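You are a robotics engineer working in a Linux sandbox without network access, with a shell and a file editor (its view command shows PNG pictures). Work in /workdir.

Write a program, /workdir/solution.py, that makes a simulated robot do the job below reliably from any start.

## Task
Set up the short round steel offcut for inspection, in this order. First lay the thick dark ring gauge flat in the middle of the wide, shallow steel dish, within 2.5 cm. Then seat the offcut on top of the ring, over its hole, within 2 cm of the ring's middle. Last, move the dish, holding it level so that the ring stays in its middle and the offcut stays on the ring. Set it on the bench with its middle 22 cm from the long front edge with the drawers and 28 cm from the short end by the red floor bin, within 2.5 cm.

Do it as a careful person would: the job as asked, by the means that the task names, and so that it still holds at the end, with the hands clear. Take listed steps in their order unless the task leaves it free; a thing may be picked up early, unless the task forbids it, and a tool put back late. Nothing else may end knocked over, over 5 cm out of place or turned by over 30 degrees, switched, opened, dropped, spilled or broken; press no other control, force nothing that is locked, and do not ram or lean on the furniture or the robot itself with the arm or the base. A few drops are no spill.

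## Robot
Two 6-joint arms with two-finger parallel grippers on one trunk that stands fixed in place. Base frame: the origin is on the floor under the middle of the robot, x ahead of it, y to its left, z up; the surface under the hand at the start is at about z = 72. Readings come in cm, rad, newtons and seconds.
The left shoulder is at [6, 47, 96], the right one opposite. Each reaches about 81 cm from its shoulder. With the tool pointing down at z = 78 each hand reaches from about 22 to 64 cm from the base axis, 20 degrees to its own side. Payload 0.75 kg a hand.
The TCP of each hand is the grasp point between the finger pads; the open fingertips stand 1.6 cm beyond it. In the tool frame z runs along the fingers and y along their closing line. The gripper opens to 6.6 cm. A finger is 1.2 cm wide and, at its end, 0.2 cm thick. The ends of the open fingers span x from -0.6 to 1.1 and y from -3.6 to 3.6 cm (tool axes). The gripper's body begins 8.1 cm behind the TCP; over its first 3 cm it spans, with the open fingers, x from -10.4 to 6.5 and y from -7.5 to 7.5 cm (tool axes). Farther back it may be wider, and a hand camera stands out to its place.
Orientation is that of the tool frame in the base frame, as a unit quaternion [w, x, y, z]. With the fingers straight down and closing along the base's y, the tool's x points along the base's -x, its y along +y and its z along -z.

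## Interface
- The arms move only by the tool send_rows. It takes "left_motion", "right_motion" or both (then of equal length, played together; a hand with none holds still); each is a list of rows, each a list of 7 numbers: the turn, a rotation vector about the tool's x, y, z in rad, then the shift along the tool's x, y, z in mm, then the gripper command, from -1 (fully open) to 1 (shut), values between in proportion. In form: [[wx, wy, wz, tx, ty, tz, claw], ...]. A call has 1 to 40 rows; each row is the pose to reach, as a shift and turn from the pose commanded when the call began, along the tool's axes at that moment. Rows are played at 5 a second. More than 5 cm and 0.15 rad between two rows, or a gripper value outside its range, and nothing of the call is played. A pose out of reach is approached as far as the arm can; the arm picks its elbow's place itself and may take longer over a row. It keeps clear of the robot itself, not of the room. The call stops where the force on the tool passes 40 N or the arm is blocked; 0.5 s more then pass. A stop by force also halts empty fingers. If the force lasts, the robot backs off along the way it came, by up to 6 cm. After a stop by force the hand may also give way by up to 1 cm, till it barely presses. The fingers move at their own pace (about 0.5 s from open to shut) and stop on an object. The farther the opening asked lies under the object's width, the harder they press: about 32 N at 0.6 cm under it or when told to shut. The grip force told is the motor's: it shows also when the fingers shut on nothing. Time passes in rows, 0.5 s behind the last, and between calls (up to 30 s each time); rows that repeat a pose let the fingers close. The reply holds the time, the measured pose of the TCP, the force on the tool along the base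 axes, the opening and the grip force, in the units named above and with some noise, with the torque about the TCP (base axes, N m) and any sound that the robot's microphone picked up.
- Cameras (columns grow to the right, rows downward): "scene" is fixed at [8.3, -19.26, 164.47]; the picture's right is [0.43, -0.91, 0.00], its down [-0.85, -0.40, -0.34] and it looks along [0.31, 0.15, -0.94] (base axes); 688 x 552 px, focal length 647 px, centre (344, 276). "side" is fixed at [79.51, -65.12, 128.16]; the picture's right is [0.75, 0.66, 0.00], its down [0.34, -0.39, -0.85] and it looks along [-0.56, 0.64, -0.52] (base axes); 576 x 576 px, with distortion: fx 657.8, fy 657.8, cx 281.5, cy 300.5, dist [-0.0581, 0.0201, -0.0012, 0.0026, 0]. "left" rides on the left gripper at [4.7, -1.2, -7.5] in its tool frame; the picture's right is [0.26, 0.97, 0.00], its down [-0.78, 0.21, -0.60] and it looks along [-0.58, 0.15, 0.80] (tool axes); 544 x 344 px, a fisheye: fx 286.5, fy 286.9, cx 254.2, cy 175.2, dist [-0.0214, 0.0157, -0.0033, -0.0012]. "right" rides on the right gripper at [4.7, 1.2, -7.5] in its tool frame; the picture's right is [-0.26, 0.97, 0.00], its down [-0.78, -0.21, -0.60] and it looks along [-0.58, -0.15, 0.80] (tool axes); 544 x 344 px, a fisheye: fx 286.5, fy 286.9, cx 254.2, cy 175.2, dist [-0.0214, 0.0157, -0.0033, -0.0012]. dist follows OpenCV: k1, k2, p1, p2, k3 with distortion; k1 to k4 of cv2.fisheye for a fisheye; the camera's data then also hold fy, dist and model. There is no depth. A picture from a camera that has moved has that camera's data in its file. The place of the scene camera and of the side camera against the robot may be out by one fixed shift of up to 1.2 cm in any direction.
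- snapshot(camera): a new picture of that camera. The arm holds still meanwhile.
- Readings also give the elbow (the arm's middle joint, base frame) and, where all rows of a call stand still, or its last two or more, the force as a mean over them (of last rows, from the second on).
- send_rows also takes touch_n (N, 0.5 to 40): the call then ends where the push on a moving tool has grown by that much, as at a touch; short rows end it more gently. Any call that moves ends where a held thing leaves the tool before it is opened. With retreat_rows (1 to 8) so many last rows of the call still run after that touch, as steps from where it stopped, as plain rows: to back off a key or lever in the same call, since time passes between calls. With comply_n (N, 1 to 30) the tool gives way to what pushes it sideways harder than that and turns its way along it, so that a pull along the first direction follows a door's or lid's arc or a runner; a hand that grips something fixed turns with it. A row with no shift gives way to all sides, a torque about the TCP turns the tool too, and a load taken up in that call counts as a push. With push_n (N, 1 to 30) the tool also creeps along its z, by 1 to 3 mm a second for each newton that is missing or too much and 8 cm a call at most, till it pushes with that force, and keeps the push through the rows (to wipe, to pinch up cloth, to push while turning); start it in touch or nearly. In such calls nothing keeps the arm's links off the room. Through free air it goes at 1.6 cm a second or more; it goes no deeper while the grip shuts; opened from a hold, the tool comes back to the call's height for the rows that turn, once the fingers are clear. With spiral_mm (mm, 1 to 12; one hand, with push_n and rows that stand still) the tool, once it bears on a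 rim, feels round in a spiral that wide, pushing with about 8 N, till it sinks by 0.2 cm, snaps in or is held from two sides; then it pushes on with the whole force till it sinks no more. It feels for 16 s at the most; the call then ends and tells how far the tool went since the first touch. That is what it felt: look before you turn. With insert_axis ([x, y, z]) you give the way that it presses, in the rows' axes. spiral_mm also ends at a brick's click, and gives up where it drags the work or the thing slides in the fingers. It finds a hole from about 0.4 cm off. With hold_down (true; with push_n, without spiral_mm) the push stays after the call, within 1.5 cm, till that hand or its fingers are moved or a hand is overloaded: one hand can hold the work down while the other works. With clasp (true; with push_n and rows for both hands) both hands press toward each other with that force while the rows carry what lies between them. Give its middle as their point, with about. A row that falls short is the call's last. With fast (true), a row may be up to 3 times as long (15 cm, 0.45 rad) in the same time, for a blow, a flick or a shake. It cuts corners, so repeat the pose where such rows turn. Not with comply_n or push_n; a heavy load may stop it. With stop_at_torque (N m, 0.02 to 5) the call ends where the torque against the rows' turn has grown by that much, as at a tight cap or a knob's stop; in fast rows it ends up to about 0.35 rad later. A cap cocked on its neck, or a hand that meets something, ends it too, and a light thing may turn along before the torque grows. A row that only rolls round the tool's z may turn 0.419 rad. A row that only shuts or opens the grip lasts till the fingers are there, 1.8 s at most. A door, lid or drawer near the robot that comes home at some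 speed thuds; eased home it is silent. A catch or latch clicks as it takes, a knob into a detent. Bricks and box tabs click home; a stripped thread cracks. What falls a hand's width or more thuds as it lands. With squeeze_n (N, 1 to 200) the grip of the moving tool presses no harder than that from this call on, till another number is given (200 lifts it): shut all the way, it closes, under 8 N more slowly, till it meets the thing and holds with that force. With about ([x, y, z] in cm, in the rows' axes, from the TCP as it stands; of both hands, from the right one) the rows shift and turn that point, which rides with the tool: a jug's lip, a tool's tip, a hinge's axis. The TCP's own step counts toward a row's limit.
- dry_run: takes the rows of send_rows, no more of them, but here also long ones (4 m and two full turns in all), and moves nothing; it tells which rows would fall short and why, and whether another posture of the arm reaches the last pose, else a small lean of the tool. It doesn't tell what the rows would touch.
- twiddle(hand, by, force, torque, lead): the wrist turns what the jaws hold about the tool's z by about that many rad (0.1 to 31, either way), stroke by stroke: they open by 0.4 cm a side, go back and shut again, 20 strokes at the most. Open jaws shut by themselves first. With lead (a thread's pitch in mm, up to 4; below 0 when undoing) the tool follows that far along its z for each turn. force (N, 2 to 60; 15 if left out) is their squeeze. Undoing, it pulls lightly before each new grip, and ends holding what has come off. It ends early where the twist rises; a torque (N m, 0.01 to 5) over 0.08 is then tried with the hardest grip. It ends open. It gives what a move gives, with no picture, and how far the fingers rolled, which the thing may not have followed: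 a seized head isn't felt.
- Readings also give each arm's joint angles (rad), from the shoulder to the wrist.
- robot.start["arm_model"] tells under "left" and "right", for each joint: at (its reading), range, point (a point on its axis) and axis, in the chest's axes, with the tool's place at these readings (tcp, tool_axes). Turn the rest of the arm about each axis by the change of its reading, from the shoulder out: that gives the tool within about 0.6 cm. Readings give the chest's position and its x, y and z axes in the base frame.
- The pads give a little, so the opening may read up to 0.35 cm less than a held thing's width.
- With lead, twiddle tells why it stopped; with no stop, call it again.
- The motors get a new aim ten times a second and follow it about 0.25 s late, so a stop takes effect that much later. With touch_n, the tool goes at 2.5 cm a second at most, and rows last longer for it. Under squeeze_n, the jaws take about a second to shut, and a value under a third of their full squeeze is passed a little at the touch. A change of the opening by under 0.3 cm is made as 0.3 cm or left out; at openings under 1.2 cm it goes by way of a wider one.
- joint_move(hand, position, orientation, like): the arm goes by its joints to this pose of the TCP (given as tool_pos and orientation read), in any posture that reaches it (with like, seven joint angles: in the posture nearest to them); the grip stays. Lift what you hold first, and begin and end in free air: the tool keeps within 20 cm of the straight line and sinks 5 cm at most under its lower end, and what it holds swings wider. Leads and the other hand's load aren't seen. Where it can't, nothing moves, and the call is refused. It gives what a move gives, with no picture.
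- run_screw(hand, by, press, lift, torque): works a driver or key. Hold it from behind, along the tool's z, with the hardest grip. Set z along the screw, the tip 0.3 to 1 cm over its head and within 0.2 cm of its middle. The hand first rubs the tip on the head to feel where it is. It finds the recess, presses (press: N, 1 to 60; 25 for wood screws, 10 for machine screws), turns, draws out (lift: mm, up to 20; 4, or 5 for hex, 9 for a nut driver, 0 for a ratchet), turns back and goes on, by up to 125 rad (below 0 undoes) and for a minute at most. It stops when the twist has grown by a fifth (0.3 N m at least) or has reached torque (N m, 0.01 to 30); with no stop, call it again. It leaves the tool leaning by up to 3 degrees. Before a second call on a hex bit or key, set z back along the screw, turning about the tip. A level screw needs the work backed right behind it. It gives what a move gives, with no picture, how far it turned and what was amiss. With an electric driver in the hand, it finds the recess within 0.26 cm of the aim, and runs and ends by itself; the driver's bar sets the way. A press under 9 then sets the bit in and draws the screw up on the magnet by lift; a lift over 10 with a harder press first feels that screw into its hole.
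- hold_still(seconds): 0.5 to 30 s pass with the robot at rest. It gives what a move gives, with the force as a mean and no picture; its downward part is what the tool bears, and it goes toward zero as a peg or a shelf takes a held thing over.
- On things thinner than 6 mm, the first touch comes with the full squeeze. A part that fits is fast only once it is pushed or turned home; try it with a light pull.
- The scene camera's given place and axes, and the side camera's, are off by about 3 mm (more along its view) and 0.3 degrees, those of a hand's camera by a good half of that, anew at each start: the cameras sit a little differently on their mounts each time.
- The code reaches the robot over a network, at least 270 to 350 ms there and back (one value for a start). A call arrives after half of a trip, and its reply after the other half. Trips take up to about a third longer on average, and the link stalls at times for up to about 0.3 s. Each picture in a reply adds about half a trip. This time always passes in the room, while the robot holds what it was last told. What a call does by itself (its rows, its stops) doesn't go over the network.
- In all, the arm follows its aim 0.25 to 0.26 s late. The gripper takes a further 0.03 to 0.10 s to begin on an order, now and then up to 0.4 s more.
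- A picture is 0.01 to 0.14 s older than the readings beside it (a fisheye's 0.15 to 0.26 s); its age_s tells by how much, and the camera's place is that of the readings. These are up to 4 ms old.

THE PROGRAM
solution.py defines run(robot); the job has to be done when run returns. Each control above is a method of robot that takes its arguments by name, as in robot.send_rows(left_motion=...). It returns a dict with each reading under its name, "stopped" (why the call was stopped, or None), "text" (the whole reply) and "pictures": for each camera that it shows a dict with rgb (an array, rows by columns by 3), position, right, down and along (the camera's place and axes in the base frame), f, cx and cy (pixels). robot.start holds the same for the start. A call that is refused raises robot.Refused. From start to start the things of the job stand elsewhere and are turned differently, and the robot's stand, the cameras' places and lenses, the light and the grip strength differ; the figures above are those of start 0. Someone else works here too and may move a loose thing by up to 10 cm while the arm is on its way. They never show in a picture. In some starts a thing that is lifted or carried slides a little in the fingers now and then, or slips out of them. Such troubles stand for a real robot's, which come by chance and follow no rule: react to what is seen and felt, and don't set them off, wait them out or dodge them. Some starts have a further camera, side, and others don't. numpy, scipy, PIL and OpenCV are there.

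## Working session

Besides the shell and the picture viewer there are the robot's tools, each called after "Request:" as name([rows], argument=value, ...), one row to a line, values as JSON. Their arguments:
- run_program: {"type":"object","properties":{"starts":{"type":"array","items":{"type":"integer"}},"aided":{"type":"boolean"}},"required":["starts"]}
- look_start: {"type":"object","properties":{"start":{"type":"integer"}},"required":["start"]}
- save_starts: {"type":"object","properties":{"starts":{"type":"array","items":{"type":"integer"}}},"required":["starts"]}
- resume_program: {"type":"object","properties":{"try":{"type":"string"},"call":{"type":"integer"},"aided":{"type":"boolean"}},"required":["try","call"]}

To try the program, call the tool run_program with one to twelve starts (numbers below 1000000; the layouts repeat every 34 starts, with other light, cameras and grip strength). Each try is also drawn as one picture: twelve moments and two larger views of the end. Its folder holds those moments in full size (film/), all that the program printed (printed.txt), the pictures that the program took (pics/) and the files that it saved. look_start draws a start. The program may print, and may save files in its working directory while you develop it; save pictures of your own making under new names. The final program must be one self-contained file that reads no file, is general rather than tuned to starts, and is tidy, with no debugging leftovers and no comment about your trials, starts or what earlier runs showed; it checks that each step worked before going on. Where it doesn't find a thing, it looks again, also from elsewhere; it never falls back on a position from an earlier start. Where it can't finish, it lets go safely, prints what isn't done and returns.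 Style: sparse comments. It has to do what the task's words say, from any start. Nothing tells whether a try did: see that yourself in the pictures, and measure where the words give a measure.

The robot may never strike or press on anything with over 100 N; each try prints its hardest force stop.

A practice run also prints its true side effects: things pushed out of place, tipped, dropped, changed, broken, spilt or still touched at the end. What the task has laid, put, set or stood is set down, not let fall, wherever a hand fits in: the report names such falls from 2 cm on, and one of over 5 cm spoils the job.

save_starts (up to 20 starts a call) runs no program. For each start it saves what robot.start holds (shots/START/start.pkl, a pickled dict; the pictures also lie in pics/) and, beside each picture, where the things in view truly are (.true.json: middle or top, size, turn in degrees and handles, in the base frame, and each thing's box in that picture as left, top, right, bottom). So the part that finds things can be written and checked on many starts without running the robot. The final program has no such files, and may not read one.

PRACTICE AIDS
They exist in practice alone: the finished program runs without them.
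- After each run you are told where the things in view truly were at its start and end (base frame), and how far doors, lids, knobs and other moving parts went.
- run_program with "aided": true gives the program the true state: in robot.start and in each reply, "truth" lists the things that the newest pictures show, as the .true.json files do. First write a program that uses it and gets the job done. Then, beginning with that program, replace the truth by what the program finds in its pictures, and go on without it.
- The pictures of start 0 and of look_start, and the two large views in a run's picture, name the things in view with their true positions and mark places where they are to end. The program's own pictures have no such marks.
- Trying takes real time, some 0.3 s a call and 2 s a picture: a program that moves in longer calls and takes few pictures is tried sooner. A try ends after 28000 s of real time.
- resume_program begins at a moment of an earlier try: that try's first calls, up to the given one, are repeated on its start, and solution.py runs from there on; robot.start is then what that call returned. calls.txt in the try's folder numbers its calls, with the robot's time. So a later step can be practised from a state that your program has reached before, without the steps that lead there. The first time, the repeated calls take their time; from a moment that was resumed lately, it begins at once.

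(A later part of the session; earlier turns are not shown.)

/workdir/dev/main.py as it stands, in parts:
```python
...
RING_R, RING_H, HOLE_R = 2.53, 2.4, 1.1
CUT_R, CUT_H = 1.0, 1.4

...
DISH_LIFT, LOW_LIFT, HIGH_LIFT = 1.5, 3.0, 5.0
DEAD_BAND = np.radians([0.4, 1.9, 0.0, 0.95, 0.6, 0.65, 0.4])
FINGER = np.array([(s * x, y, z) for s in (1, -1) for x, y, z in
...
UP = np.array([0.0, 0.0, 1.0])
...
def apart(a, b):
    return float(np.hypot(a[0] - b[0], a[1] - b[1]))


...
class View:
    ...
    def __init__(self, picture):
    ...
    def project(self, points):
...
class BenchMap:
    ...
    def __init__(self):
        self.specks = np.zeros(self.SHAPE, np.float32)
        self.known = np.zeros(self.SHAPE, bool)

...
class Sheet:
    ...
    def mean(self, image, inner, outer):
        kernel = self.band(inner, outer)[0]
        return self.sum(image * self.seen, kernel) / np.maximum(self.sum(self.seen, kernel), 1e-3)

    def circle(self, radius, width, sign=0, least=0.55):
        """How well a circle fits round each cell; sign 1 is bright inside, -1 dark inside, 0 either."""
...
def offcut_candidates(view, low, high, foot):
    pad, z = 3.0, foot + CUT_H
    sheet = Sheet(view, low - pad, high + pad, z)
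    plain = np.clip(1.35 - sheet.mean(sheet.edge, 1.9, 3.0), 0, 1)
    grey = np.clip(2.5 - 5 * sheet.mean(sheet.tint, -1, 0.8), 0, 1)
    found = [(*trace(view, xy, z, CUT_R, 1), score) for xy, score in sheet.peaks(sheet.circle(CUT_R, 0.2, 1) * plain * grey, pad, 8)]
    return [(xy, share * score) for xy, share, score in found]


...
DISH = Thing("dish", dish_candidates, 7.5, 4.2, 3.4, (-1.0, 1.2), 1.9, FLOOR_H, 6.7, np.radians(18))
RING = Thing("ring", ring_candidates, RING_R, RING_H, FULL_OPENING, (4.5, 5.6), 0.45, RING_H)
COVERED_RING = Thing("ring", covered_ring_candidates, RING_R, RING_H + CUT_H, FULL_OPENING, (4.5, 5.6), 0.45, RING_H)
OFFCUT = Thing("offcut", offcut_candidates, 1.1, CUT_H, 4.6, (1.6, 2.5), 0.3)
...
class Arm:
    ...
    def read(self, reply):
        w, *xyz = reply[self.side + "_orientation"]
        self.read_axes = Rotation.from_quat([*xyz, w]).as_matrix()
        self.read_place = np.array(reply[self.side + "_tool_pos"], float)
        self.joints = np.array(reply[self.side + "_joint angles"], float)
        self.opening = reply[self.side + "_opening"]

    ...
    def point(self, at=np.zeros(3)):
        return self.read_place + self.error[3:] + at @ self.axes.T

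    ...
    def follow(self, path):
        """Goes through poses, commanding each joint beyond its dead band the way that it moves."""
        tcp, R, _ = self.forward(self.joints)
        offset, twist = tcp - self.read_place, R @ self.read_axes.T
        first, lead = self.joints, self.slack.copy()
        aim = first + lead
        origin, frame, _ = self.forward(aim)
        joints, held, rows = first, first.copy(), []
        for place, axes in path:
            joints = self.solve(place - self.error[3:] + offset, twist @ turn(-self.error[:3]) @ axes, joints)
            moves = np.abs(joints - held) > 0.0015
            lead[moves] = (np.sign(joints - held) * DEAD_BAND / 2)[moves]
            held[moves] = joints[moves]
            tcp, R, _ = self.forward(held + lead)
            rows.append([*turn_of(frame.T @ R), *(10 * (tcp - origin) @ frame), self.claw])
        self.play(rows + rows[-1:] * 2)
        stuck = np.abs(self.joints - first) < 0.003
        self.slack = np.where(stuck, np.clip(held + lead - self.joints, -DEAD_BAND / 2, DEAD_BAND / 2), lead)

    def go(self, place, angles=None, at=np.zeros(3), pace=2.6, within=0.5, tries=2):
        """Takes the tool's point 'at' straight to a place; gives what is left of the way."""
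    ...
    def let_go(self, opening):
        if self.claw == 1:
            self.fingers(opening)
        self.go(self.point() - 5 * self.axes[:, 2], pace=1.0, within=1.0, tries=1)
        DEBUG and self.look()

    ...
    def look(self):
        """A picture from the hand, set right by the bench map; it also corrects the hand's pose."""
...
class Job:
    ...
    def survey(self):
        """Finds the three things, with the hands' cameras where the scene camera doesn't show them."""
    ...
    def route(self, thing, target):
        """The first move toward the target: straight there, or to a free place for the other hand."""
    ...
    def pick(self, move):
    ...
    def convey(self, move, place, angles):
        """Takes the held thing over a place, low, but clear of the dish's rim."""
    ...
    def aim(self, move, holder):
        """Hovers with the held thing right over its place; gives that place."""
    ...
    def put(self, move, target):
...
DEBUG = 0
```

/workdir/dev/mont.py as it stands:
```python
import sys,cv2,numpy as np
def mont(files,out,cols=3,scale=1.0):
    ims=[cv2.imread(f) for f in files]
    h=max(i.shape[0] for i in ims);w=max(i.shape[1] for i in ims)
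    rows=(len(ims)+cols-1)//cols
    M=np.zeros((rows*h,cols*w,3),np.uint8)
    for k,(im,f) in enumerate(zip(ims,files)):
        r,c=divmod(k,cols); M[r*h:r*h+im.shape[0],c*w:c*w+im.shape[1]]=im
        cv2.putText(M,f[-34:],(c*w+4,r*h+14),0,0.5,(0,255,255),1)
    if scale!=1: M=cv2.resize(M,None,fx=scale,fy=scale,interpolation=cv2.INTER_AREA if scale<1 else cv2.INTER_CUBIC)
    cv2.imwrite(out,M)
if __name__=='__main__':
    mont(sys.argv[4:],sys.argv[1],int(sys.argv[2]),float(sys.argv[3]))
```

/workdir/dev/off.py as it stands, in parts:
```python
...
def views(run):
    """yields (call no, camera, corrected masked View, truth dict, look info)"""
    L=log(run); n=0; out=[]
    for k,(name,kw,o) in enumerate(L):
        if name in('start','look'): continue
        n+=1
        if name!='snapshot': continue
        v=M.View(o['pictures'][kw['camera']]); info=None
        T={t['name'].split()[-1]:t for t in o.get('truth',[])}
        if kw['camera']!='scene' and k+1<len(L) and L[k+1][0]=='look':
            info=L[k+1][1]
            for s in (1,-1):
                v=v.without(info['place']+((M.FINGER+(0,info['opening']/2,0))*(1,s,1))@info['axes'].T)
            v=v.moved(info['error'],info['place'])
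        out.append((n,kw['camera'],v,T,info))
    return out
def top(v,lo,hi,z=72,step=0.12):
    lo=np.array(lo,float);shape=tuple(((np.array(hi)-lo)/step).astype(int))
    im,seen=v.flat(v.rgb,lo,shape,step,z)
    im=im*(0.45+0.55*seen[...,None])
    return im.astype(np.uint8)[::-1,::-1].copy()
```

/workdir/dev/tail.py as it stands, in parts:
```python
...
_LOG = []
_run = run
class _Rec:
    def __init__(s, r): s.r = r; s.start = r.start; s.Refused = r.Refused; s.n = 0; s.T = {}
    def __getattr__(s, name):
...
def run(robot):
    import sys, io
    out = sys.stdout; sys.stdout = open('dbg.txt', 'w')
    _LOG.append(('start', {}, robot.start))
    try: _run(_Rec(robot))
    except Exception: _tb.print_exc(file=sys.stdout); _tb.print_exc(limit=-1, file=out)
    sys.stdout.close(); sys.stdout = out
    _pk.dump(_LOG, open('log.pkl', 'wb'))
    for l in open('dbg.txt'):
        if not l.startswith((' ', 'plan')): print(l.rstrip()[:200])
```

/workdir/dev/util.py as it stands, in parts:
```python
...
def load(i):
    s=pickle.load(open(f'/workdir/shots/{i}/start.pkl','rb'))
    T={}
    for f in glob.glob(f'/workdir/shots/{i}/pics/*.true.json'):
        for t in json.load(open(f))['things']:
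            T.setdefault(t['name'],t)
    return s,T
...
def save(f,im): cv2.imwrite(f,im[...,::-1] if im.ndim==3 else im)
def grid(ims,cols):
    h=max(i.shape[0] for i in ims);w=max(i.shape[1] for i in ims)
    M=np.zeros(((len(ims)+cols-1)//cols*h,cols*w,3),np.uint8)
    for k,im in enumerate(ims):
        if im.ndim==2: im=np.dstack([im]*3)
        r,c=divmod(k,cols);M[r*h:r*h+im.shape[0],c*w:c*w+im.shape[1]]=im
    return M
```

```bash
cd /workdir; sed -n '/^route right offcut/,$p' runs/009_start7/dbg.txt | grep -v "^    reg" | cut -c1-170; ls runs/009_start7/pics | grep png | tr '\n' ' '
```

```text
route right offcut [ 30.9 -16.6  72. ] [ 30.8 -31.2  75.9] [[51.0, 0.0, 0.0], [33.0, 0.0, 0.0]] 0.0
  go right [ 30.9 -16.6  87. ] [51.  0.  0.] miss [-0.24 -0.58 -0.99] [ 0.9 -1.5 -1.8]
  go right [ 30.9 -16.6  72. ] [51.  0.  0.] miss [ 0.08  0.11 -0.  ] [-0.4  0.4  0.2]
  [49 right] 
    find offcut [ 30.9 -16.6  72. ] -> [ 30.9  -16.64] 0.63
  off [-0.    0.1   9.19]
  go right [ 30.9 -16.6  72. ] [51.  0.  0.] miss [0.03 0.07 0.08] [ 0.1 -0.1  0.2]
  [51 right] 
    find offcut [ 30.9 -16.6  72. ] -> [ 30.86 -16.69] 0.44
  off [ 0.05 -0.03  2.23]
  go right [ 30.9 -16.7  72. ] [51.  0.  0.] miss [-0.03 -0.15 -0.02] [ 0.  -0.3 -0.2]
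  go right [ 30.9 -16.7  72. ] [51.  0.  0.] miss [-0.15  0.04 -0.07] [-0.1 -0.1  0.3]
  [54 right] 
    find offcut [ 30.9 -16.7  72. ] -> [ 30.86 -16.67] 0.46
  off [-0.07 -0.13 -0.07]
gripped offcut 2.06
  go right [ 30.8 -16.6  75. ] [51. -0.  0.] miss [-0.06 -0.05 -0.03] [ 0.1 -0.1  0.1]
  [57 right] {'offcut': ([30.0, -16.8, 75.7], 1)}
    find offcut [ 30.7 -16.6  75. ] -> [ 30.64 -16.72] 0.34
  slid [ 0.12 -0.04  0.  ] 2.06
  go right [ 30.8 -18.8  75. ] [51. -0.  0.] miss [0.07 0.07 0.1 ] [-0.3  0.2  0.2]
  go right [ 30.8 -18.8  77. ] [50.  0.  0.] miss [-0.14 -0.21 -0.14] [ 0.1 -0.6 -0.1]
  go right [ 30.8 -31.2  77. ] [33.  0.  0.] miss [0.22 0.37 0.22] [0.4 1.  0.6]
  go right [ 30.8 -31.2  77. ] [33.  0.  0.] miss [-0.26 -0.29 -0.25] [-0.1 -0.9 -0.4]
  [62 right] {'offcut': ([29.8, -31.5, 77.4], 1)}
    find offcut [ 30.6 -31.4  76.6] -> [ 30.56 -31.28] 0.33
  slid [ 0.01  0.09 -0.  ] 2.06
    find ring [ 30.8 -31.2  73.4] -> [ 30.7  -31.28] 0.76
  go right [ 30.7 -31.3  76.8] [33.  0.  0.] miss [0.29 0.22 0.24] [-0.   0.9  0.1]
  go right [ 30.7 -31.3  76.8] [33.  0.  0.] miss [-0.23 -0.18 -0.18] [ 0.1 -0.5  0.1]
  [65 right] {'offcut': ([29.7, -31.7, 77.4], 1)}
    find offcut [ 30.5 -31.4  76.6] -> [ 30.47 -31.47] 0.29
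    find ring [ 30.7 -31.3  73.4] -> [ 30.69 -31.28] 0.74
  go right [ 30.7 -31.3  75.6] [33. -1.  0.] miss [0.33 0.11 0.14] [ 0.   0.  -0.3]
  [67 right] {'offcut': ([30.3, -31.4, 76.5], 1)}
  go right [ 31.2 -31.   82.5] [32. -0. -0.] miss [-0.27 -0.09  0.1 ] [-0.  -0.1  0.4]
  [70 right] {'offcut': ([30.2, -31.4, 76.5], 11)}
  go right [ 30.9 -31.1  87. ] [33. -0.  0.] miss [-0.04  0.02 -0.05] [-0.   0.1  0.1]
  go right [ 36. -61.  96.] [-25.   0.   0.] miss [-0.11  0.17 -0.46] [-0.1 -1.1  0.8]
  [73 scene] 
    find dish [ 41.  -17.5  72. ] -> [ 30.57 -31.21] 0.68
    find ring [ 30.6 -31.2  73.4] -> [ 30.78 -31.25] 0.78
    find offcut [ 30.8 -31.3  75.9] -> [ 30.72 -31.23] 0.72
survey {'dish': [30.6, -31.2, 72.0], 'ring': [30.8, -31.3, 73.4], 'offcut': [30.7, -31.2, 75.9]}
route right dish [ 30.6 -31.2  72. ] [36.9 12.  72. ] [[3.0, 0.0, 18.0], [-13.0, 0.0, 18.0]] 1.8
  go right [ 31.1 -41.4  87. ] [ 3.  0. 18.] miss [ 0.1  -0.16 -0.22] [ 0.1  0.5 -0.8]
  go right [ 30.6 -31.2  72. ] [ 3.  0. 18.] miss [-0.   -0.07 -0.03] [-0.1 -0.2 -0.1]
  [76 right] 
    find dish [ 30.6 -31.2  72. ] -> [ 30.6  -31.41] 0.92
  off [ 0.12 -0.71 10.32]
  go right [ 30.6 -31.4  72. ] [ 3.  0. 18.] miss [ 0.09 -0.12  0.07] [-0.1 -0.  -0.2]
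  go right [ 30.6 -31.4  72. ] [ 3.  0. 18.] miss [-0.01  0.   -0.02] [ 0.  -0.1 -0.2]
  [79 right] 
    find dish [ 30.6 -31.4  72. ] -> [ 30.49 -31.34] 0.91
  off [ 0.15 -0.    3.25]
  go right [ 30.5 -31.3  72. ] [ 3.  0. 18.] miss [ 0.04  0.03 -0.  ] [-0.1  0.2  0.3]
  [81 right] 
    find dish [ 30.5 -31.3  72. ] -> [ 30.52 -31.45] 0.6
  off [ 0.09 -0.24  0.07]
gripped dish 0.33
  go right [ 30.2 -31.2  73.5] [ 4.  1. 19.] miss [-0.21  0.01 -0.12] [-0.3 -0.8  0. ]
  [84 right] {'gauge': ([30.1, -31.5, 75.4], 5), 'dish': ([29.9, -31.5, 74.9], 5), 'offcut': ([30.3, -31.3, 77.3], 9)}
    find dish [ 30.  -31.2  73.4] -> [ 30.41 -32.63] 0.47
  slid [-0.31 -1.39 -0.48] 0.33
  go right [36.9 12.  73.5] [-13.   0.  18.] miss [ -2.06 -18.79  -0.78] [ 6.2  0.  -1.2]
  go right [36.9 12.  73.5] [-13.   0.  18.] miss [ 0.19 -0.44 -0.58] [-0.3  0.4 -0.7]
  go right [36.9 12.  73.5] [-13.   0.  18.] miss [-0.31 -0.01 -0.29] [ 0.3 -0.1 -0.4]
  [88 right] {'gauge': ([36.5, 12.5, 75.2], 8), 'dish': ([36.3, 12.5, 74.7], 8), 'offcut': ([36.8, 12.7, 77.0], 10)}
    find dish [36.6 12.  73.2] -> [35.92 11.75] 0.54
  slid [ 0.65 -0.35 -0.11] 0.33
  go right [36.9 12.  73.2] [-13.   0.  18.] miss [ 0.12 -0.07 -0.04] [-0.2 -0.2  0. ]
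  go right [36.9 12.  72.9] [-13.   0.  18.] miss [0.17 0.34 0.16] [-0.2  0.5  0.5]
  go right [36.9 12.  72.9] [-13.   0.  18.] miss [-0.05 -0.12 -0.11] [ 0.1 -0.4 -0.3]
  [92 right] {'gauge': ([37.5, 12.6, 75.0], 5), 'dish': ([37.3, 12.6, 74.5], 5), 'offcut': ([37.7, 12.8, 76.8], 9)}
    find dish [36.9 11.9 72.8] -> [37.68 12.62] 0.5
  slid [-0.61  0.87  0.27] 0.29
  go right [36.9 12.  72.9] [-13.   0.  18.] miss [ 0.14 -0.01 -0.29] [-0.3  0.4 -0.2]
  go right [36.9 12.  72.9] [-13.   0.  18.] miss [-0.22 -0.07 -0.23] [ 0.1 -0.3 -0.1]
  [95 right] {'gauge': ([36.6, 11.9, 74.9], 5), 'dish': ([36.4, 11.9, 74.4], 5), 'offcut': ([36.8, 12.0, 76.8], 9)}
    find dish [36.7 11.9 72.7] -> [37.51 12.1 ] 0.47
  slid [-0.74  0.34  0.11] 0.29
  go right [36.9 12.  72.9] [-13.   0.  18.] miss [ 0.14 -0.15 -0.09] [ 0.1 -0.1  0. ]
  go right [36.9 12.  72.9] [-13.   0.  18.] miss [ 0.01 -0.13  0.05] [-0.3 -0.1 -0.3]
  [98 right] {'gauge': ([36.1, 11.6, 75.0], 6), 'dish': ([35.8, 11.6, 74.5], 6), 'offcut': ([36.3, 11.8, 76.9], 10)}
    find dish [36.9 11.9 73. ] -> [36.29 11.37] 0.57
  slid [ 0.52 -0.6  -0.19] 0.3
  go right [36.9 12.  72.9] [-13.   0.  18.] miss [-0.11  0.2   0.53] [0.2 0.1 0.3]
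  go right [36.9 12.  72.9] [-13.   0.  18.] miss [0.02 0.23 0.25] [ 0.  -0.1  0.5]
  [101 right] {'gauge': ([36.6, 12.5, 75.1], 7), 'dish': ([36.4, 12.5, 74.6], 7), 'offcut': ([36.8, 12.7, 76.9], 10)}
    find dish [37.  12.2 73.1] -> [36.15 11.83] 0.56
  slid [ 0.7  -0.53 -0.18] 0.33
  go right [36.9 12.  72.9] [-13.   0.  18.] miss [-0.13 -0.03  0.08] [ 0.5  0.6 -0.2]
  go right [36.9 12.  72.9] [-13.   0.  18.] miss [-0.01  0.12  0.07] [ 0.2 -0.3 -0. ]
  go right [36.9 12.  71.8] [-12.  -0.  18.] miss [0.18 0.34 0.65] [-0.2  0.3  1.1]
  [105 right] {'gauge': ([37.5, 13.0, 74.8], 2), 'dish': ([37.3, 13.0, 74.3], 2), 'offcut': ([37.7, 13.0, 76.6], 9)}
  go right [36.   5.4 80.4] [-13.   0.  20.] miss [ 0.15 -0.12 -0.11] [-0.2 -0.3 -0.6]
  [108 right] {'gauge': ([37.6, 13.0, 74.6], 0), 'dish': ([37.3, 12.9, 74.1], 0), 'offcut': ([37.8, 13.1, 76.5], 12)}
  go right [35.4  2.8 87. ] [-13.  -0.  17.] miss [-0.01 -0.04  0.11] [ 0.2  0.4 -0.2]
  go right [ 36. -61.  96.] [-25.   0.   0.] miss [-0.65  2.84 -1.38] [ 0.2 -1.5  2.9]
  go right [ 36. -61.  96.] [-25.   0.   0.] miss [ 0.12 -0.02 -0.05] [ 0.4 -0.2  0.2]
  [112 scene] 
    find dish [ 41.  -17.5  72. ] -> [37.97 13.  ] 0.78
    find ring [38.  13.  73.4] -> [38.34 13.21] 0.72
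    find offcut [38.3 13.2 75.9] -> [38.14 13.18] 0.72
survey {'dish': [38.0, 13.0, 72.0], 'ring': [38.3, 13.2, 73.4], 'offcut': [38.1, 13.2, 75.9]}
Done.
000_left.png 000_right.png 000_scene.png 000_side.png 005_scene.png 008_left.png 011_left.png 015_left.png 018_left.png 022_scene.png 026_right.png 029_right.png 031_right.png 036_right.png 043_right.png 047_right.png 050_right.png 053_right.png 056_right.png 061_scene.png 065_right.png 067_right.png 071_right.png 075_right.png 081_right.png 084_right.png 087_right.png 090_right.png 094_scene.png 097_right.png 101_right.png 103_right.png 107_right.png 112_right.png 116_right.png 120_right.png 123_right.png 126_right.png 131_right.png 134_right.png 139_scene.png 
```

```bash
cd /workdir; python3 dev/mont.py dev/m1.png 3 0.8 runs/009_start7/pics/{071,081,084,090,097,103,107,112,134}_*.png
```

```text
(no output)
```

View /workdir/dev/m1.png

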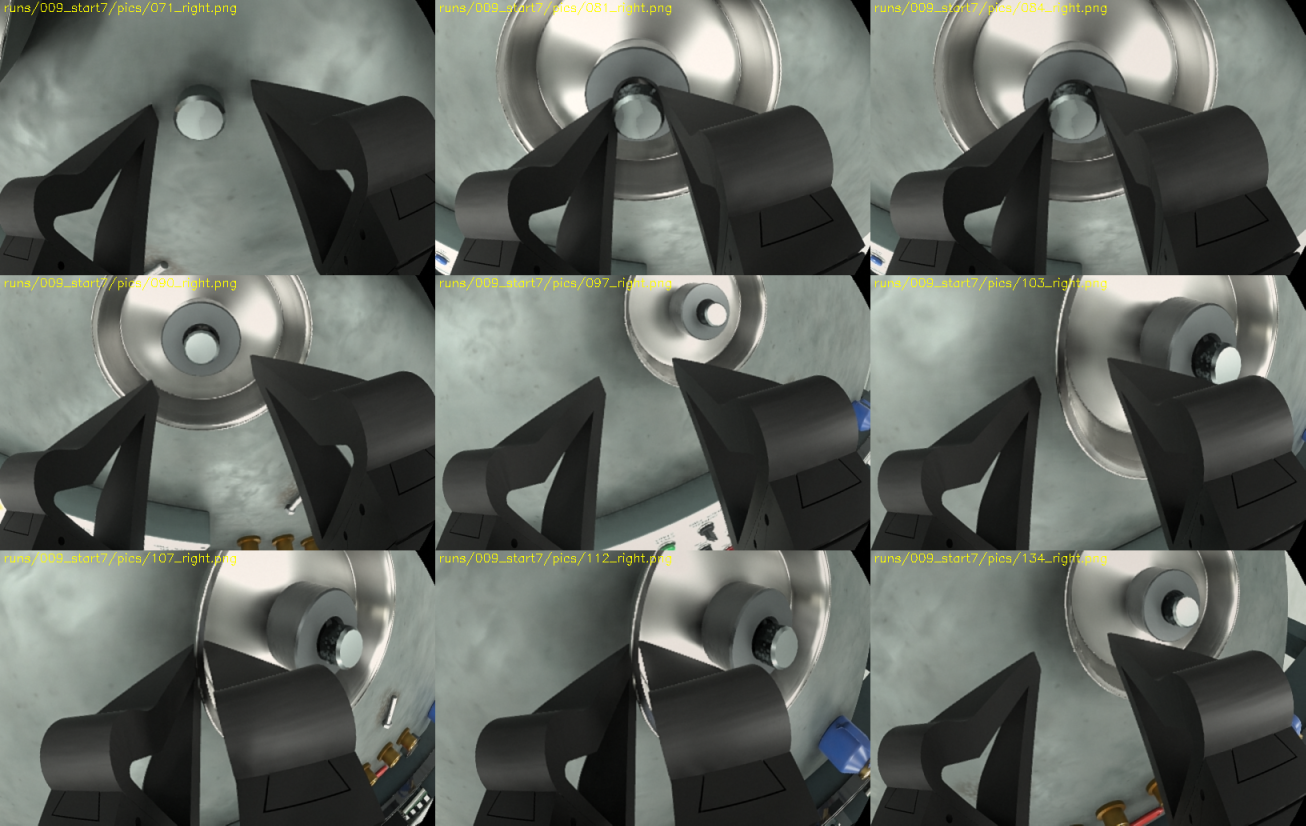

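```bash
cd /workdir/dev; grep -n "snapshot" ../runs/009_start7/calls.txt | sed -n 14,16p; python3 - <<'E'
s=open('tail.py').read()
s=s.replace("def __init__(s, r): s.r = r; s.start = r.start;","def __init__(s, r): s.r = r; s.start = r.start if 'arm_model' in r.start else {**_pk.load(open('/workdir/shots/7/start.pkl', 'rb')), **r.start};")
s=s.replace("    try: _run(_Rec(robot))","    try: globals().get('experiment', _run)(_Rec(robot))")
open('tail.py','w').write(s)
E
cat > exp1.py <<'E'

def experiment(robot):
    import dataclasses
    job = Job(robot); job.goal = np.array([36.9, 12, 72.0]); job.survey()
    def rep(tag):
        T = robot.T
        print(tag, 'offcut-ring', np.round(np.subtract(T['offcut'][0], T['gauge'][0]), 1), 'tilt', T['offcut'][1], 'dish', T['dish'])
    ring = job.places[RING]
    for k, d in enumerate([(0, 0), (0.75, 0), (0, 0.5), (-0.3, 0), (0, -1.0), (0, 0), (-0.5, -0.5)]):
        move = job.route(OFFCUT, ring + RING_H * UP)
        job.pick(move)
        job.convey(move, move.target, move.put)
        t = job.aim(move, COVERED_RING) + np.r_[d, 0]
        move.arm.go(t + 0.6 * UP, move.put, move.at, pace=0.5, within=0.08, tries=3)
        job.put(move, t); rep('held %s' % (d,))
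        move.arm.let_go(4.6); rep('free %s' % (d,))
        job.places[OFFCUT] = t
    job.survey()
    for tips in (1.9, 1.5):
        move = job.route(DISH, job.places[DISH] + (0.01, 0, 0))
        move.thing = dataclasses.replace(DISH, tips=tips)
        move.at = move.at + (0, 0, tips - 1.9)
        job.pick(move); arm = move.arm
        foot = arm.point(move.at)
        arm.look(); rep('gripped %s' % tips)
        arm.go(foot + 3 * UP, None, move.at, pace=0.5, within=0.3); arm.look(); rep('up')
        robot.hold_still(seconds=5); arm.look(); rep('5 s')
        robot.hold_still(seconds=15); arm.look(); rep('20 s')
        a = arm.angles; a0 = a.copy(); a[2] += np.sign(a[2]) * 0.1
        arm.go(foot + 3 * UP, a, move.at, pace=0.3, within=0.1, tries=1); arm.look(); rep('leaned')
        arm.go(foot + (0, 12, 3), a, move.at, pace=1.0, within=0.3, tries=1); arm.look(); rep('moved')
        arm.go(foot + (0, 0, 3), a, move.at, pace=1.0, within=0.3, tries=1); arm.look(); rep('moved')
        arm.go(foot + (0, 0, 0.5), a0, move.at, pace=0.4, within=0.3, tries=1); arm.look(); rep('low')
        job.put(move, foot); arm.let_go(3.4); rep('down')
        job.survey()
E
cat main.py tail.py exp1.py > ../solution.py; sed -n 42,47p ../runs/009_start7/calls.txt
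```

```text
40:40 90.9 s snapshot
43:43 95.9 s snapshot
46:46 102.2 s snapshot
42 95.5 s send_rows
43 95.9 s snapshot
44 98.1 s send_rows
45 101.9 s send_rows
46 102.2 s snapshot
47 108.5 s send_rows
```

Request:
resume_program(try="runs/009_start7", call=45, aided=true)

```text
start 7: the program ran to its end; ended at 201 s after 63 calls; force stops 0; side effects: ring gauge is still touched; picture: runs/010_start7/film.png
truly, at the start (base frame, cm): thread ring gauge middle [37.7, -13.9, 73.2], turned -179.0 degrees; steel parts dish middle [29.8, -31.5, 74.1], turned 163.0 degrees; steel offcut middle [30.2, -16.8, 72.7], turned -12.0 degrees; steel bench top top [49.0, -60.0, 72.0], turned -180.0 degrees; bolt middle [49.0, -9.8, 72.9], turned 180.0 degrees; green start button middle [61.6, -41.0, 79.1], slid to -0.0 (shut 0.0, open 0.4); outfeed switch middle [61.6, -34.0, 79.7], turned to 0.0 degrees (shut 0.0, open 60.0); black stop button middle [61.6, -47.5, 79.1], slid to -0.0 (shut 0.0, open 0.4); infeed switch middle [61.6, -27.0, 79.7], turned to 0.0 degrees (shut 0.0, open 60.0); blue reset button middle [61.6, -54.0, 79.1], slid to -0.0 (shut 0.0, open 0.4); red emergency stop middle [63.0, -61.3, 80.9], slid to 0.0 (shut 0.0, open 0.6); bronze drive nut middle [65.0, -2.0, 74.0], turned -160.0 degrees; white jog dies button middle [71.5, -41.0, 79.1], slid to -0.0 (shut 0.0, open 0.4); work lamp switch middle [71.5, -34.0, 79.7], turned to 60.0 degrees (shut 0.0, open 60.0); grey jog pusher button middle [71.5, -47.5, 79.1], slid to -0.0 (shut 0.0, open 0.4); bronze drive nut middle [66.0, 7.0, 74.0], turned -140.0 degrees
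truly, at the end (base frame, cm): thread ring gauge middle [30.3, -31.9, 74.6], turned 171.0 degrees; steel parts dish middle [29.8, -31.5, 74.1], turned 163.0 degrees; steel offcut middle [31.0, -31.8, 76.5], turned -28.0 degrees; steel bench top top [49.0, -60.0, 72.0], turned -180.0 degrees; bolt middle [49.0, -9.8, 72.9], turned 180.0 degrees; outfeed switch middle [61.6, -34.0, 79.7], turned to 0.0 degrees (shut 0.0, open 60.0); infeed switch middle [61.6, -27.0, 79.7], turned to 0.0 degrees (shut 0.0, open 60.0); green start button middle [61.6, -41.0, 79.1], slid to -0.0 (shut 0.0, open 0.4); black stop button middle [61.6, -47.5, 79.1], slid to -0.0 (shut 0.0, open 0.4); blue reset button middle [61.6, -54.0, 79.1], slid to -0.0 (shut 0.0, open 0.4); work lamp switch middle [71.5, -34.0, 79.7], turned to 60.0 degrees (shut 0.0, open 60.0); coolant pump switch middle [71.5, -27.0, 79.7], turned to 60.0 degrees (shut 0.0, open 60.0); bronze drive nut middle [66.0, -10.0, 74.0], turned 180.0 degrees; white jog dies button middle [71.5, -41.0, 79.1], slid to -0.0 (shut 0.0, open 0.4); grey jog pusher button middle [71.5, -47.5, 79.1], slid to -0.0 (shut 0.0, open 0.4); red emergency stop middle [63.0, -61.3, 80.9], slid to 0.0 (shut 0.0, open 0.6)
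truly, parts that move: green start button slides from 0 (shut) to 4 (open) mm: -0 at the start, -0 to -0 on the way, -0 at the end; outfeed switch turns from 0 (shut) to 60 (open) degrees: 0 at the start, 0 to 0 on the way, 0 at the end; black stop button slides from 0 (shut) to 4 (open) mm: -0 at the start, -0 to -0 on the way, -0 at the end; infeed switch turns from 0 (shut) to 60 (open) degrees: 0 at the start, 0 to 0 on the way, 0 at the end; blue reset button slides from 0 (shut) to 4 (open) mm: -0 at the start, -0 to -0 on the way, -0 at the end; red emergency stop slides from 0 (shut) to 6 (open) mm: 0 at the start, 0 to 0 on the way, 0 at the end; white jog dies button slides from 0 (shut) to 4 (open) mm: -0 at the start, -0 to -0 on the way, -0 at the end; work lamp switch turns from 0 (shut) to 60 (open) degrees: 60 at the start, 60 to 60 on the way, 60 at the end
Traceback (most recent call last):
  File "solution.py", line 737, in pick
    raise Setback(f"the {thing.name} is not where it was")
<run_path>.Setback: the offcut is not where it was
survey {'dish': [30.6, -31.3, 72.0], 'ring': [30.8, -31.2, 73.4], 'offcut': [30.9, -16.6, 72.0]}
route right offcut [ 30.9 -16.6  72. ] [ 30.8 -31.2  75.9] [[51.0, 0.0, 0.0], [33.0, 0.0, 0.0]] 0.0
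gripped offcut 2.06
held (0, 0) offcut-ring [0.  0.  1.9] tilt 1 dish ([29.8, -31.5, 74.1], 0)
free (0, 0) offcut-ring [-0.1  0.   1.9] tilt 5 dish ([29.8, -31.5, 74.1], 0)
route right offcut [ 30.7 -31.2  75.9] [ 30.8 -31.2  75.9] [[33.0, -5.0, 0.0], [33.0, -5.0, 0.0]] 12.5
gripped offcut 2.06
held (0.75, 0) offcut-ring [0.8 0.1 1.9] tilt 1 dish ([29.8, -31.5, 74.1], 0)
free (0.75, 0) offcut-ring [0.7 0.1 1.9] tilt 0 dish ([29.8, -31.5, 74.1], 0)
route right offcut [ 31.7 -31.7  75.9] [ 30.8 -31.2  75.9] [[46.0, -5.0, 0.0], [33.0, -5.0, 0.0]] 7.8
Traceback (most recent call last):
<run_path>.Setback: the offcut is not where it was
```

```bash
cd /workdir/dev; python3 - <<'E'
from off import *
ims=[]
for run in ('009','010'):
  for n,c,v,T,i in views(run):
    if 'offcut' in T and (c=='right' or c=='scene'):
        p=np.array(T['offcut']['centre'])+[0.72,0.15,0.7]
        d=np.linalg.norm(v.place-p)
        px=v.project(p)
        if (d<22 and 20<px[1]<320) or (c=='scene' and n>40):
            im=top(v,p[:2]-3,p[:2]+3,p[2],0.035)
            r=M.offcut_candidates(v,p[:2]-1.5,p[:2]+1.5,p[2]-1.4)
            sc=max([x[1] for x in r],default=0)
            cv2.putText(im,f'{run} {n} {d:.0f} {sc:.2f}',(2,12),0,0.4,(255,255,0))
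            ims.append(im)
print(len(ims))
save('m1.png',grid(ims[:40],8))
E
```

```text
46
```

View /workdir/dev/m1.png

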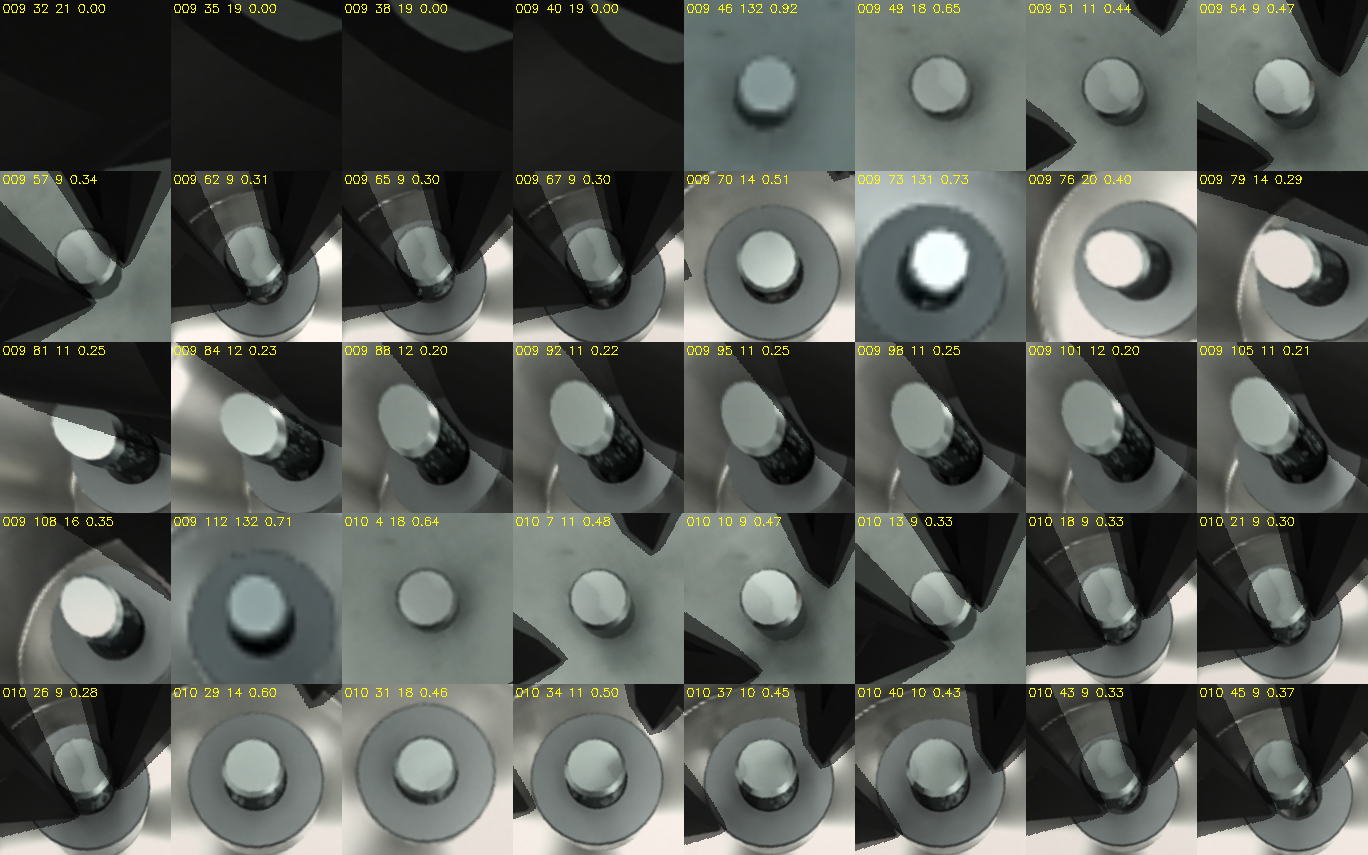

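```bash
cd /workdir/dev; python3 - <<'E'
s=open('main.py').read()
s=s.replace("CUT_R, CUT_H = 1.0, 1.4","CUT_R, CUT_H = 0.96, 1.4")
s=s.replace("plain = np.clip(1.35 - sheet.mean(sheet.edge, 1.9, 3.0), 0, 1)\n    grey = np.clip(2.5 - 5 * sheet.mean(sheet.tint, -1, 0.8), 0, 1)","plain = np.clip((1.7 if view.fisheye else 1.35) - sheet.mean(sheet.edge, 1.9, 3.0), 0, 1)\n    grey = np.clip(2.5 - 5 * sheet.mean(sheet.tint, -1, 0.8), 0, 1)")
s=s.replace("sheet.circle(CUT_R, 0.2, 1)","sheet.circle(CUT_R, 2 * sheet.step, 1)")
open('main.py','w').write(s)
E
python3 - <<'E'
from off import *
for R in (0.92,0.96,1.0):
  M.CUT_R=R; out=[]
  for run in ('009','010'):
   for n,c,v,T,i in views(run):
    if 'offcut' in T and (c=='right' or c=='scene') and not (run=='009' and (n<46 or 79<n<110)):
        p=np.array(T['offcut']['centre'])+[0.72,0.15,0.7]
        if np.linalg.norm(v.place-p)<22 or c=='scene':
            r=M.offcut_candidates(v,p[:2]-3,p[:2]+3,p[2]-1.4)
            out.append('%d/%d'%(100*max([x[1] for x in r if M.apart(x[0],p)<0.6],default=0),100*max([x[1] for x in r if M.apart(x[0],p)>=0.6],default=0)))
  print(R,' '.join(out))
E
cat main.py tail.py exp1.py > ../solution.py
```

```text
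0.92 93/4 88/3 80/4 81/10 24/6 15/22 16/30 23/18 57/12 69/12 42/18 27/11 66/23 94/4 91/2 87/4 79/10 23/4 23/20 13/22 28/33 70/13 55/8 56/14 49/13 48/16 19/12 6/14 15/10 18/14 80/15 84/19 64/16 45/22
0.96 93/4 87/2 78/4 76/9 33/6 43/20 41/18 37/15 42/12 72/11 53/14 34/6 71/23 93/4 88/2 81/4 76/11 33/4 37/20 38/20 32/22 71/15 54/9 65/17 60/13 61/14 39/13 45/12 46/14 45/16 78/18 83/11 71/14 49/17
1.0 92/4 77/2 60/3 60/9 39/4 46/18 47/17 45/16 62/11 73/11 53/15 36/6 71/25 92/4 77/1 63/4 65/11 39/4 44/19 46/16 42/20 74/11 59/10 67/10 64/12 65/15 44/10 51/15 50/18 54/15 76/21 75/8 59/14 51/17
```

```bash
cd /workdir/dev; sed -i 's/CUT_R, CUT_H = 0.96, 1.4/CUT_R, CUT_H = 0.98, 1.4/' main.py; sed -i 's/\[(0, 0), (0.75, 0), (0, 0.5), (-0.3, 0), (0, -1.0), (0, 0), (-0.5, -0.5)\]/[(0, 0.5), (-0.35, 0), (0, -1.0), (-0.45, -0.45)]/' exp1.py; cat main.py tail.py exp1.py > ../solution.py
```

```text
(no output)
```

Request:
resume_program(try="runs/009_start7", call=45, aided=true)

```text
start 7: the program ran to its end; ended at 199 s after 60 calls; force stops 0; side effects: none; picture: runs/011_start7/film.png
truly, at the start (base frame, cm): thread ring gauge middle [37.7, -13.9, 73.2], turned -179.0 degrees; steel parts dish middle [29.8, -31.5, 74.1], turned 163.0 degrees; steel offcut middle [30.2, -16.8, 72.7], turned -12.0 degrees; steel bench top top [49.0, -60.0, 72.0], turned -180.0 degrees; bolt middle [49.0, -9.8, 72.9], turned 180.0 degrees; green start button middle [61.6, -41.0, 79.1], slid to -0.0 (shut 0.0, open 0.4); outfeed switch middle [61.6, -34.0, 79.7], turned to 0.0 degrees (shut 0.0, open 60.0); black stop button middle [61.6, -47.5, 79.1], slid to -0.0 (shut 0.0, open 0.4); infeed switch middle [61.6, -27.0, 79.7], turned to 0.0 degrees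 (shut 0.0, open 60.0); blue reset button middle [61.6, -54.0, 79.1], slid to -0.0 (shut 0.0, open 0.4); red emergency stop middle [63.0, -61.3, 80.9], slid to 0.0 (shut 0.0, open 0.6); bronze drive nut middle [65.0, -2.0, 74.0], turned -160.0 degrees; white jog dies button middle [71.5, -41.0, 79.1], slid to -0.0 (shut 0.0, open 0.4); work lamp switch middle [71.5, -34.0, 79.7], turned to 60.0 degrees (shut 0.0, open 60.0); grey jog pusher button middle [71.5, -47.5, 79.1], slid to -0.0 (shut 0.0, open 0.4); bronze drive nut middle [66.0, 7.0, 74.0], turned -140.0 degrees
truly, at the end (base frame, cm): thread ring gauge middle [30.0, -31.4, 74.6], turned 169.0 degrees; steel parts dish middle [29.8, -31.5, 74.1], turned 163.0 degrees; steel offcut middle [29.9, -31.4, 76.5], turned -14.0 degrees; steel bench top top [49.0, -60.0, 72.0], turned -180.0 degrees; bolt middle [49.0, -9.8, 72.9], turned 180.0 degrees; outfeed switch middle [61.6, -34.0, 79.7], turned to 0.0 degrees (shut 0.0, open 60.0); infeed switch middle [61.6, -27.0, 79.7], turned to 0.0 degrees (shut 0.0, open 60.0); green start button middle [61.6, -41.0, 79.1], slid to -0.0 (shut 0.0, open 0.4); black stop button middle [61.6, -47.5, 79.1], slid to -0.0 (shut 0.0, open 0.4); blue reset button middle [61.6, -54.0, 79.1], slid to -0.0 (shut 0.0, open 0.4); work lamp switch middle [71.5, -34.0, 79.7], turned to 60.0 degrees (shut 0.0, open 60.0); coolant pump switch middle [71.5, -27.0, 79.7], turned to 60.0 degrees (shut 0.0, open 60.0); bronze drive nut middle [66.0, -10.0, 74.0], turned 180.0 degrees; white jog dies button middle [71.5, -41.0, 79.1], slid to -0.0 (shut 0.0, open 0.4); grey jog pusher button middle [71.5, -47.5, 79.1], slid to -0.0 (shut 0.0, open 0.4); red emergency stop middle [63.0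, -61.3, 80.9], slid to 0.0 (shut 0.0, open 0.6)
truly, parts that move: green start button slides from 0 (shut) to 4 (open) mm: -0 at the start, -0 to -0 on the way, -0 at the end; outfeed switch turns from 0 (shut) to 60 (open) degrees: 0 at the start, 0 to 0 on the way, 0 at the end; black stop button slides from 0 (shut) to 4 (open) mm: -0 at the start, -0 to -0 on the way, -0 at the end; infeed switch turns from 0 (shut) to 60 (open) degrees: 0 at the start, 0 to 0 on the way, 0 at the end; blue reset button slides from 0 (shut) to 4 (open) mm: -0 at the start, -0 to -0 on the way, -0 at the end; red emergency stop slides from 0 (shut) to 6 (open) mm: 0 at the start, 0 to 0 on the way, 0 at the end; white jog dies button slides from 0 (shut) to 4 (open) mm: -0 at the start, -0 to -0 on the way, -0 at the end; work lamp switch turns from 0 (shut) to 60 (open) degrees: 60 at the start, 60 to 60 on the way, 60 at the end
Traceback (most recent call last):
  File "solution.py", line 737, in pick
    raise Setback(f"the {thing.name} is not where it was")
<run_path>.Setback: the offcut is not where it was
survey {'dish': [30.6, -31.3, 72.0], 'ring': [30.8, -31.2, 73.4], 'offcut': [30.9, -16.6, 72.0]}
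route right offcut [ 30.9 -16.6  72. ] [ 30.8 -31.2  75.9] [[51.0, 0.0, 0.0], [33.0, 0.0, 0.0]] 0.0
gripped offcut 2.07
held (0, 0.5) offcut-ring [0.1 0.7 1.9] tilt 1 dish ([29.8, -31.5, 74.1], 0)
free (0, 0.5) offcut-ring [0.2 0.7 1.9] tilt 0 dish ([29.8, -31.5, 74.1], 0)
route right offcut [ 30.7 -30.8  75.9] [ 30.8 -31.2  75.9] [[18.0, 5.0, 0.0], [33.0, 5.0, 0.0]] 10.0
gripped offcut 2.07
held (-0.35, 0) offcut-ring [-0.1  0.2  1.9] tilt 1 dish ([29.8, -31.5, 74.1], 0)
free (-0.35, 0) offcut-ring [-0.1  0.   1.9] tilt 10 dish ([29.8, -31.5, 74.1], 0)
route right offcut [ 30.3 -31.3  75.9] [ 30.8 -31.2  75.9] [[93.0, -5.0, 0.0], [33.0, -5.0, 0.0]] 10.5
Traceback (most recent call last):
<run_path>.Setback: the offcut is not where it was
```

```bash
cd /workdir; sed -n '/^held (0, 0.5)/,$p' runs/011_start7/dbg.txt | grep -v "^    reg" | cut -c1-150 | tail -52 | head -40;  python3 dev/mont.py dev/m1.png 3 0.8 $(ls runs/011_start7/pics/*_right.png | tail -3)
```

```text
  [36 right] 
    find offcut [ 30.7 -30.5  75.9] -> [ 30.71 -30.5 ] 0.47
  off [0.06 0.01 0.04]
gripped offcut 2.07
  go right [ 30.6 -30.6  77. ] [18.  5. -0.] miss [0.08 0.02 0.01] [ 0.2 -0.2  0.1]
  [39 right] {'offcut': ([30.2, -30.7, 77.7], 0)}
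    find offcut [ 30.6 -30.7  77.1] -> [ 30.71 -30.6 ] 0.45
  slid [-0.09  0.04  0.01] 2.07
  go right [ 30.8 -31.2  77. ] [33.  5.  0.] miss [ 0.04  0.09 -0.05] [-0.4  0.3  0.1]
  [41 right] {'offcut': ([30.2, -31.3, 77.5], 1)}
    find offcut [ 30.9 -31.1  76.9] -> [ 30.8  -31.15] 0.51
  slid [ 0.05  0.01 -0.  ] 2.07
    find ring [ 30.8 -31.2  73.4] -> [ 30.7  -31.31] 0.91
  go right [ 30.7 -31.3  76.8] [33.  5.  0.] miss [ 0.02 -0.19 -0.21] [ 0.1 -0.  -0.4]
  go right [ 30.7 -31.3  76.8] [33.  5.  0.] miss [-0.03  0.1   0.21] [-0.2 -0.   0.3]
  [44 right] {'offcut': ([30.1, -31.3, 77.6], 0)}
    find offcut [ 30.7 -31.3  77. ] -> [ 30.71 -31.21] 0.49
  slid [-0.07  0.02  0.01] 2.07
    find ring [ 30.7 -31.3  73.4] -> [ 30.7  -31.32] 0.88
  go right [ 30.3 -31.3  76.4] [33.  5.  0.] miss [-0.05  0.01 -0.13] [ 0.6 -0.2 -0.2]
  go right [ 30.3 -31.3  76.4] [33.  5.  0.] miss [0.06 0.1  0.2 ] [-0.3  0.4 -0. ]
  go right [ 30.3 -31.3  76.4] [33.  5.  0.] miss [-0.12 -0.21 -0.25] [-0.1 -0.4  0.1]
  go right [ 30.3 -31.3  75.6] [32.  5.  0.] miss [0.13 0.16 0.24] [ 0.4  0.3 -0.1]
  [49 right] {'gauge': ([30.0, -31.4, 74.6], 0), 'offcut': ([29.9, -31.2, 76.5], 1)}
held (-0.35, 0) offcut-ring [-0.1  0.2  1.9] tilt 1 dish ([29.8, -31.5, 74.1], 0)
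  go right [ 30.1 -31.4  82.6] [33.  5. -0.] miss [-0.24 -0.08  0.07] [-0.  -0.3  0.3]
  [52 right] {'offcut': ([29.9, -31.4, 76.5], 10)}
free (-0.35, 0) offcut-ring [-0.1  0.   1.9] tilt 10 dish ([29.8, -31.5, 74.1], 0)
route right offcut [ 30.3 -31.3  75.9] [ 30.8 -31.2  75.9] [[93.0, -5.0, 0.0], [33.0, -5.0, 0.0]] 10.5
  go right [ 29.6 -31.6  87. ] [33.  5.  0.] miss [-0.03 -0.01  0.07] [ 0.   0.1 -0. ]
  go right [ 30.3 -30.4  87. ] [93. -5.  0.] miss [ 0.12 -0.18 -0.2 ] [ 0.5 -0.5  0.5]
  [55 right] 
    find offcut [ 30.3 -31.3  75.9] -> [ 30.72 -31.32] 0.53
  off [-0.5  -0.26  9.24]
  go right [ 30.7 -31.3  75.9] [93. -5.  0.] miss [ 0.13  0.07 -0.05] [-0.6  0.2 -0.3]
  go right [ 30.7 -31.3  75.9] [93. -5.  0.] miss [-0.05  0.04  0.14] [ 0.1 -0.  -0.3]
  [58 right] 
    find offcut [ 30.7 -31.3  75.9] -> [ 30.72 -31.43] 0.42
  off [0.09 0.06 2.08]
  go right [ 30.7 -31.4  75.9] [93. -5.  0.] miss [ 0.07 -0.03 -0.12] [0.1 0.1 0.1]
```

View /workdir/dev/m1.png

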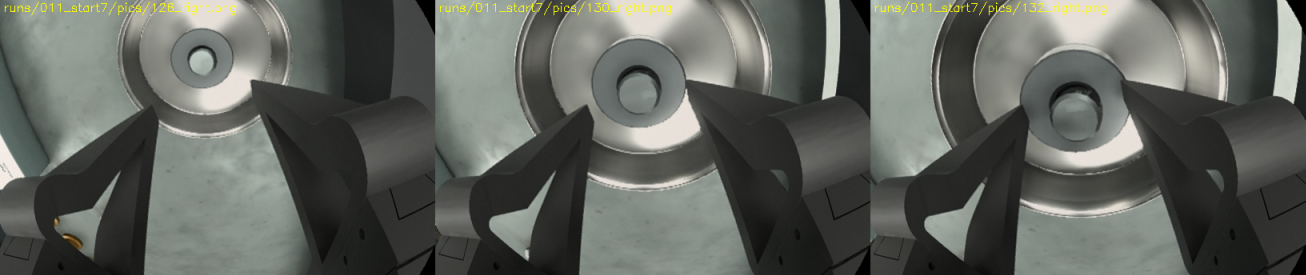

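```bash
cd /workdir/dev; python3 - <<'E'
s=open('main.py').read()
s=s.replace("        stuck = np.abs(self.joints - first) < 0.003\n","        DEBUG and _LOG.append(('follow', (self.side, len(path), first, held.copy(), self.slack.copy(), lead.copy(), self.joints), None))\n        stuck = np.abs(self.joints - first) < 0.003\n")
s=s.replace("DEAD_BAND = np.radians([0.4, 1.9, 0.0, 0.95, 0.6, 0.65, 0.4])","DEAD_BAND = np.radians([0.35, 1.7, 0.0, 0.85, 0.55, 0.55, 0.35])")
open('main.py','w').write(s)
s=open('off.py').read()
s=s.replace("if name in('start','look'): continue","if name in('start','look','follow'): continue")
open('off.py','w').write(s)
s=open('exp1.py').read()
a=s.index("    ring = job.places[RING]"); b=s.index("    for tips in")
s=s[:a]+s[b:]
s=s.replace("print(tag, 'offcut-ring', np.round(np.subtract(T['offcut'][0], T['gauge'][0]), 1), 'tilt', T['offcut'][1], 'dish', T['dish'])","print(tag, 'dish', T['dish'], 'offcut', T['offcut'], job.right.opening, np.round(job.right.point(), 1), np.round(np.degrees(job.right.angles), 1))")
open('exp1.py','w').write(s)
E
cat main.py tail.py exp1.py > ../solution.py
```

```text
(no output)
```

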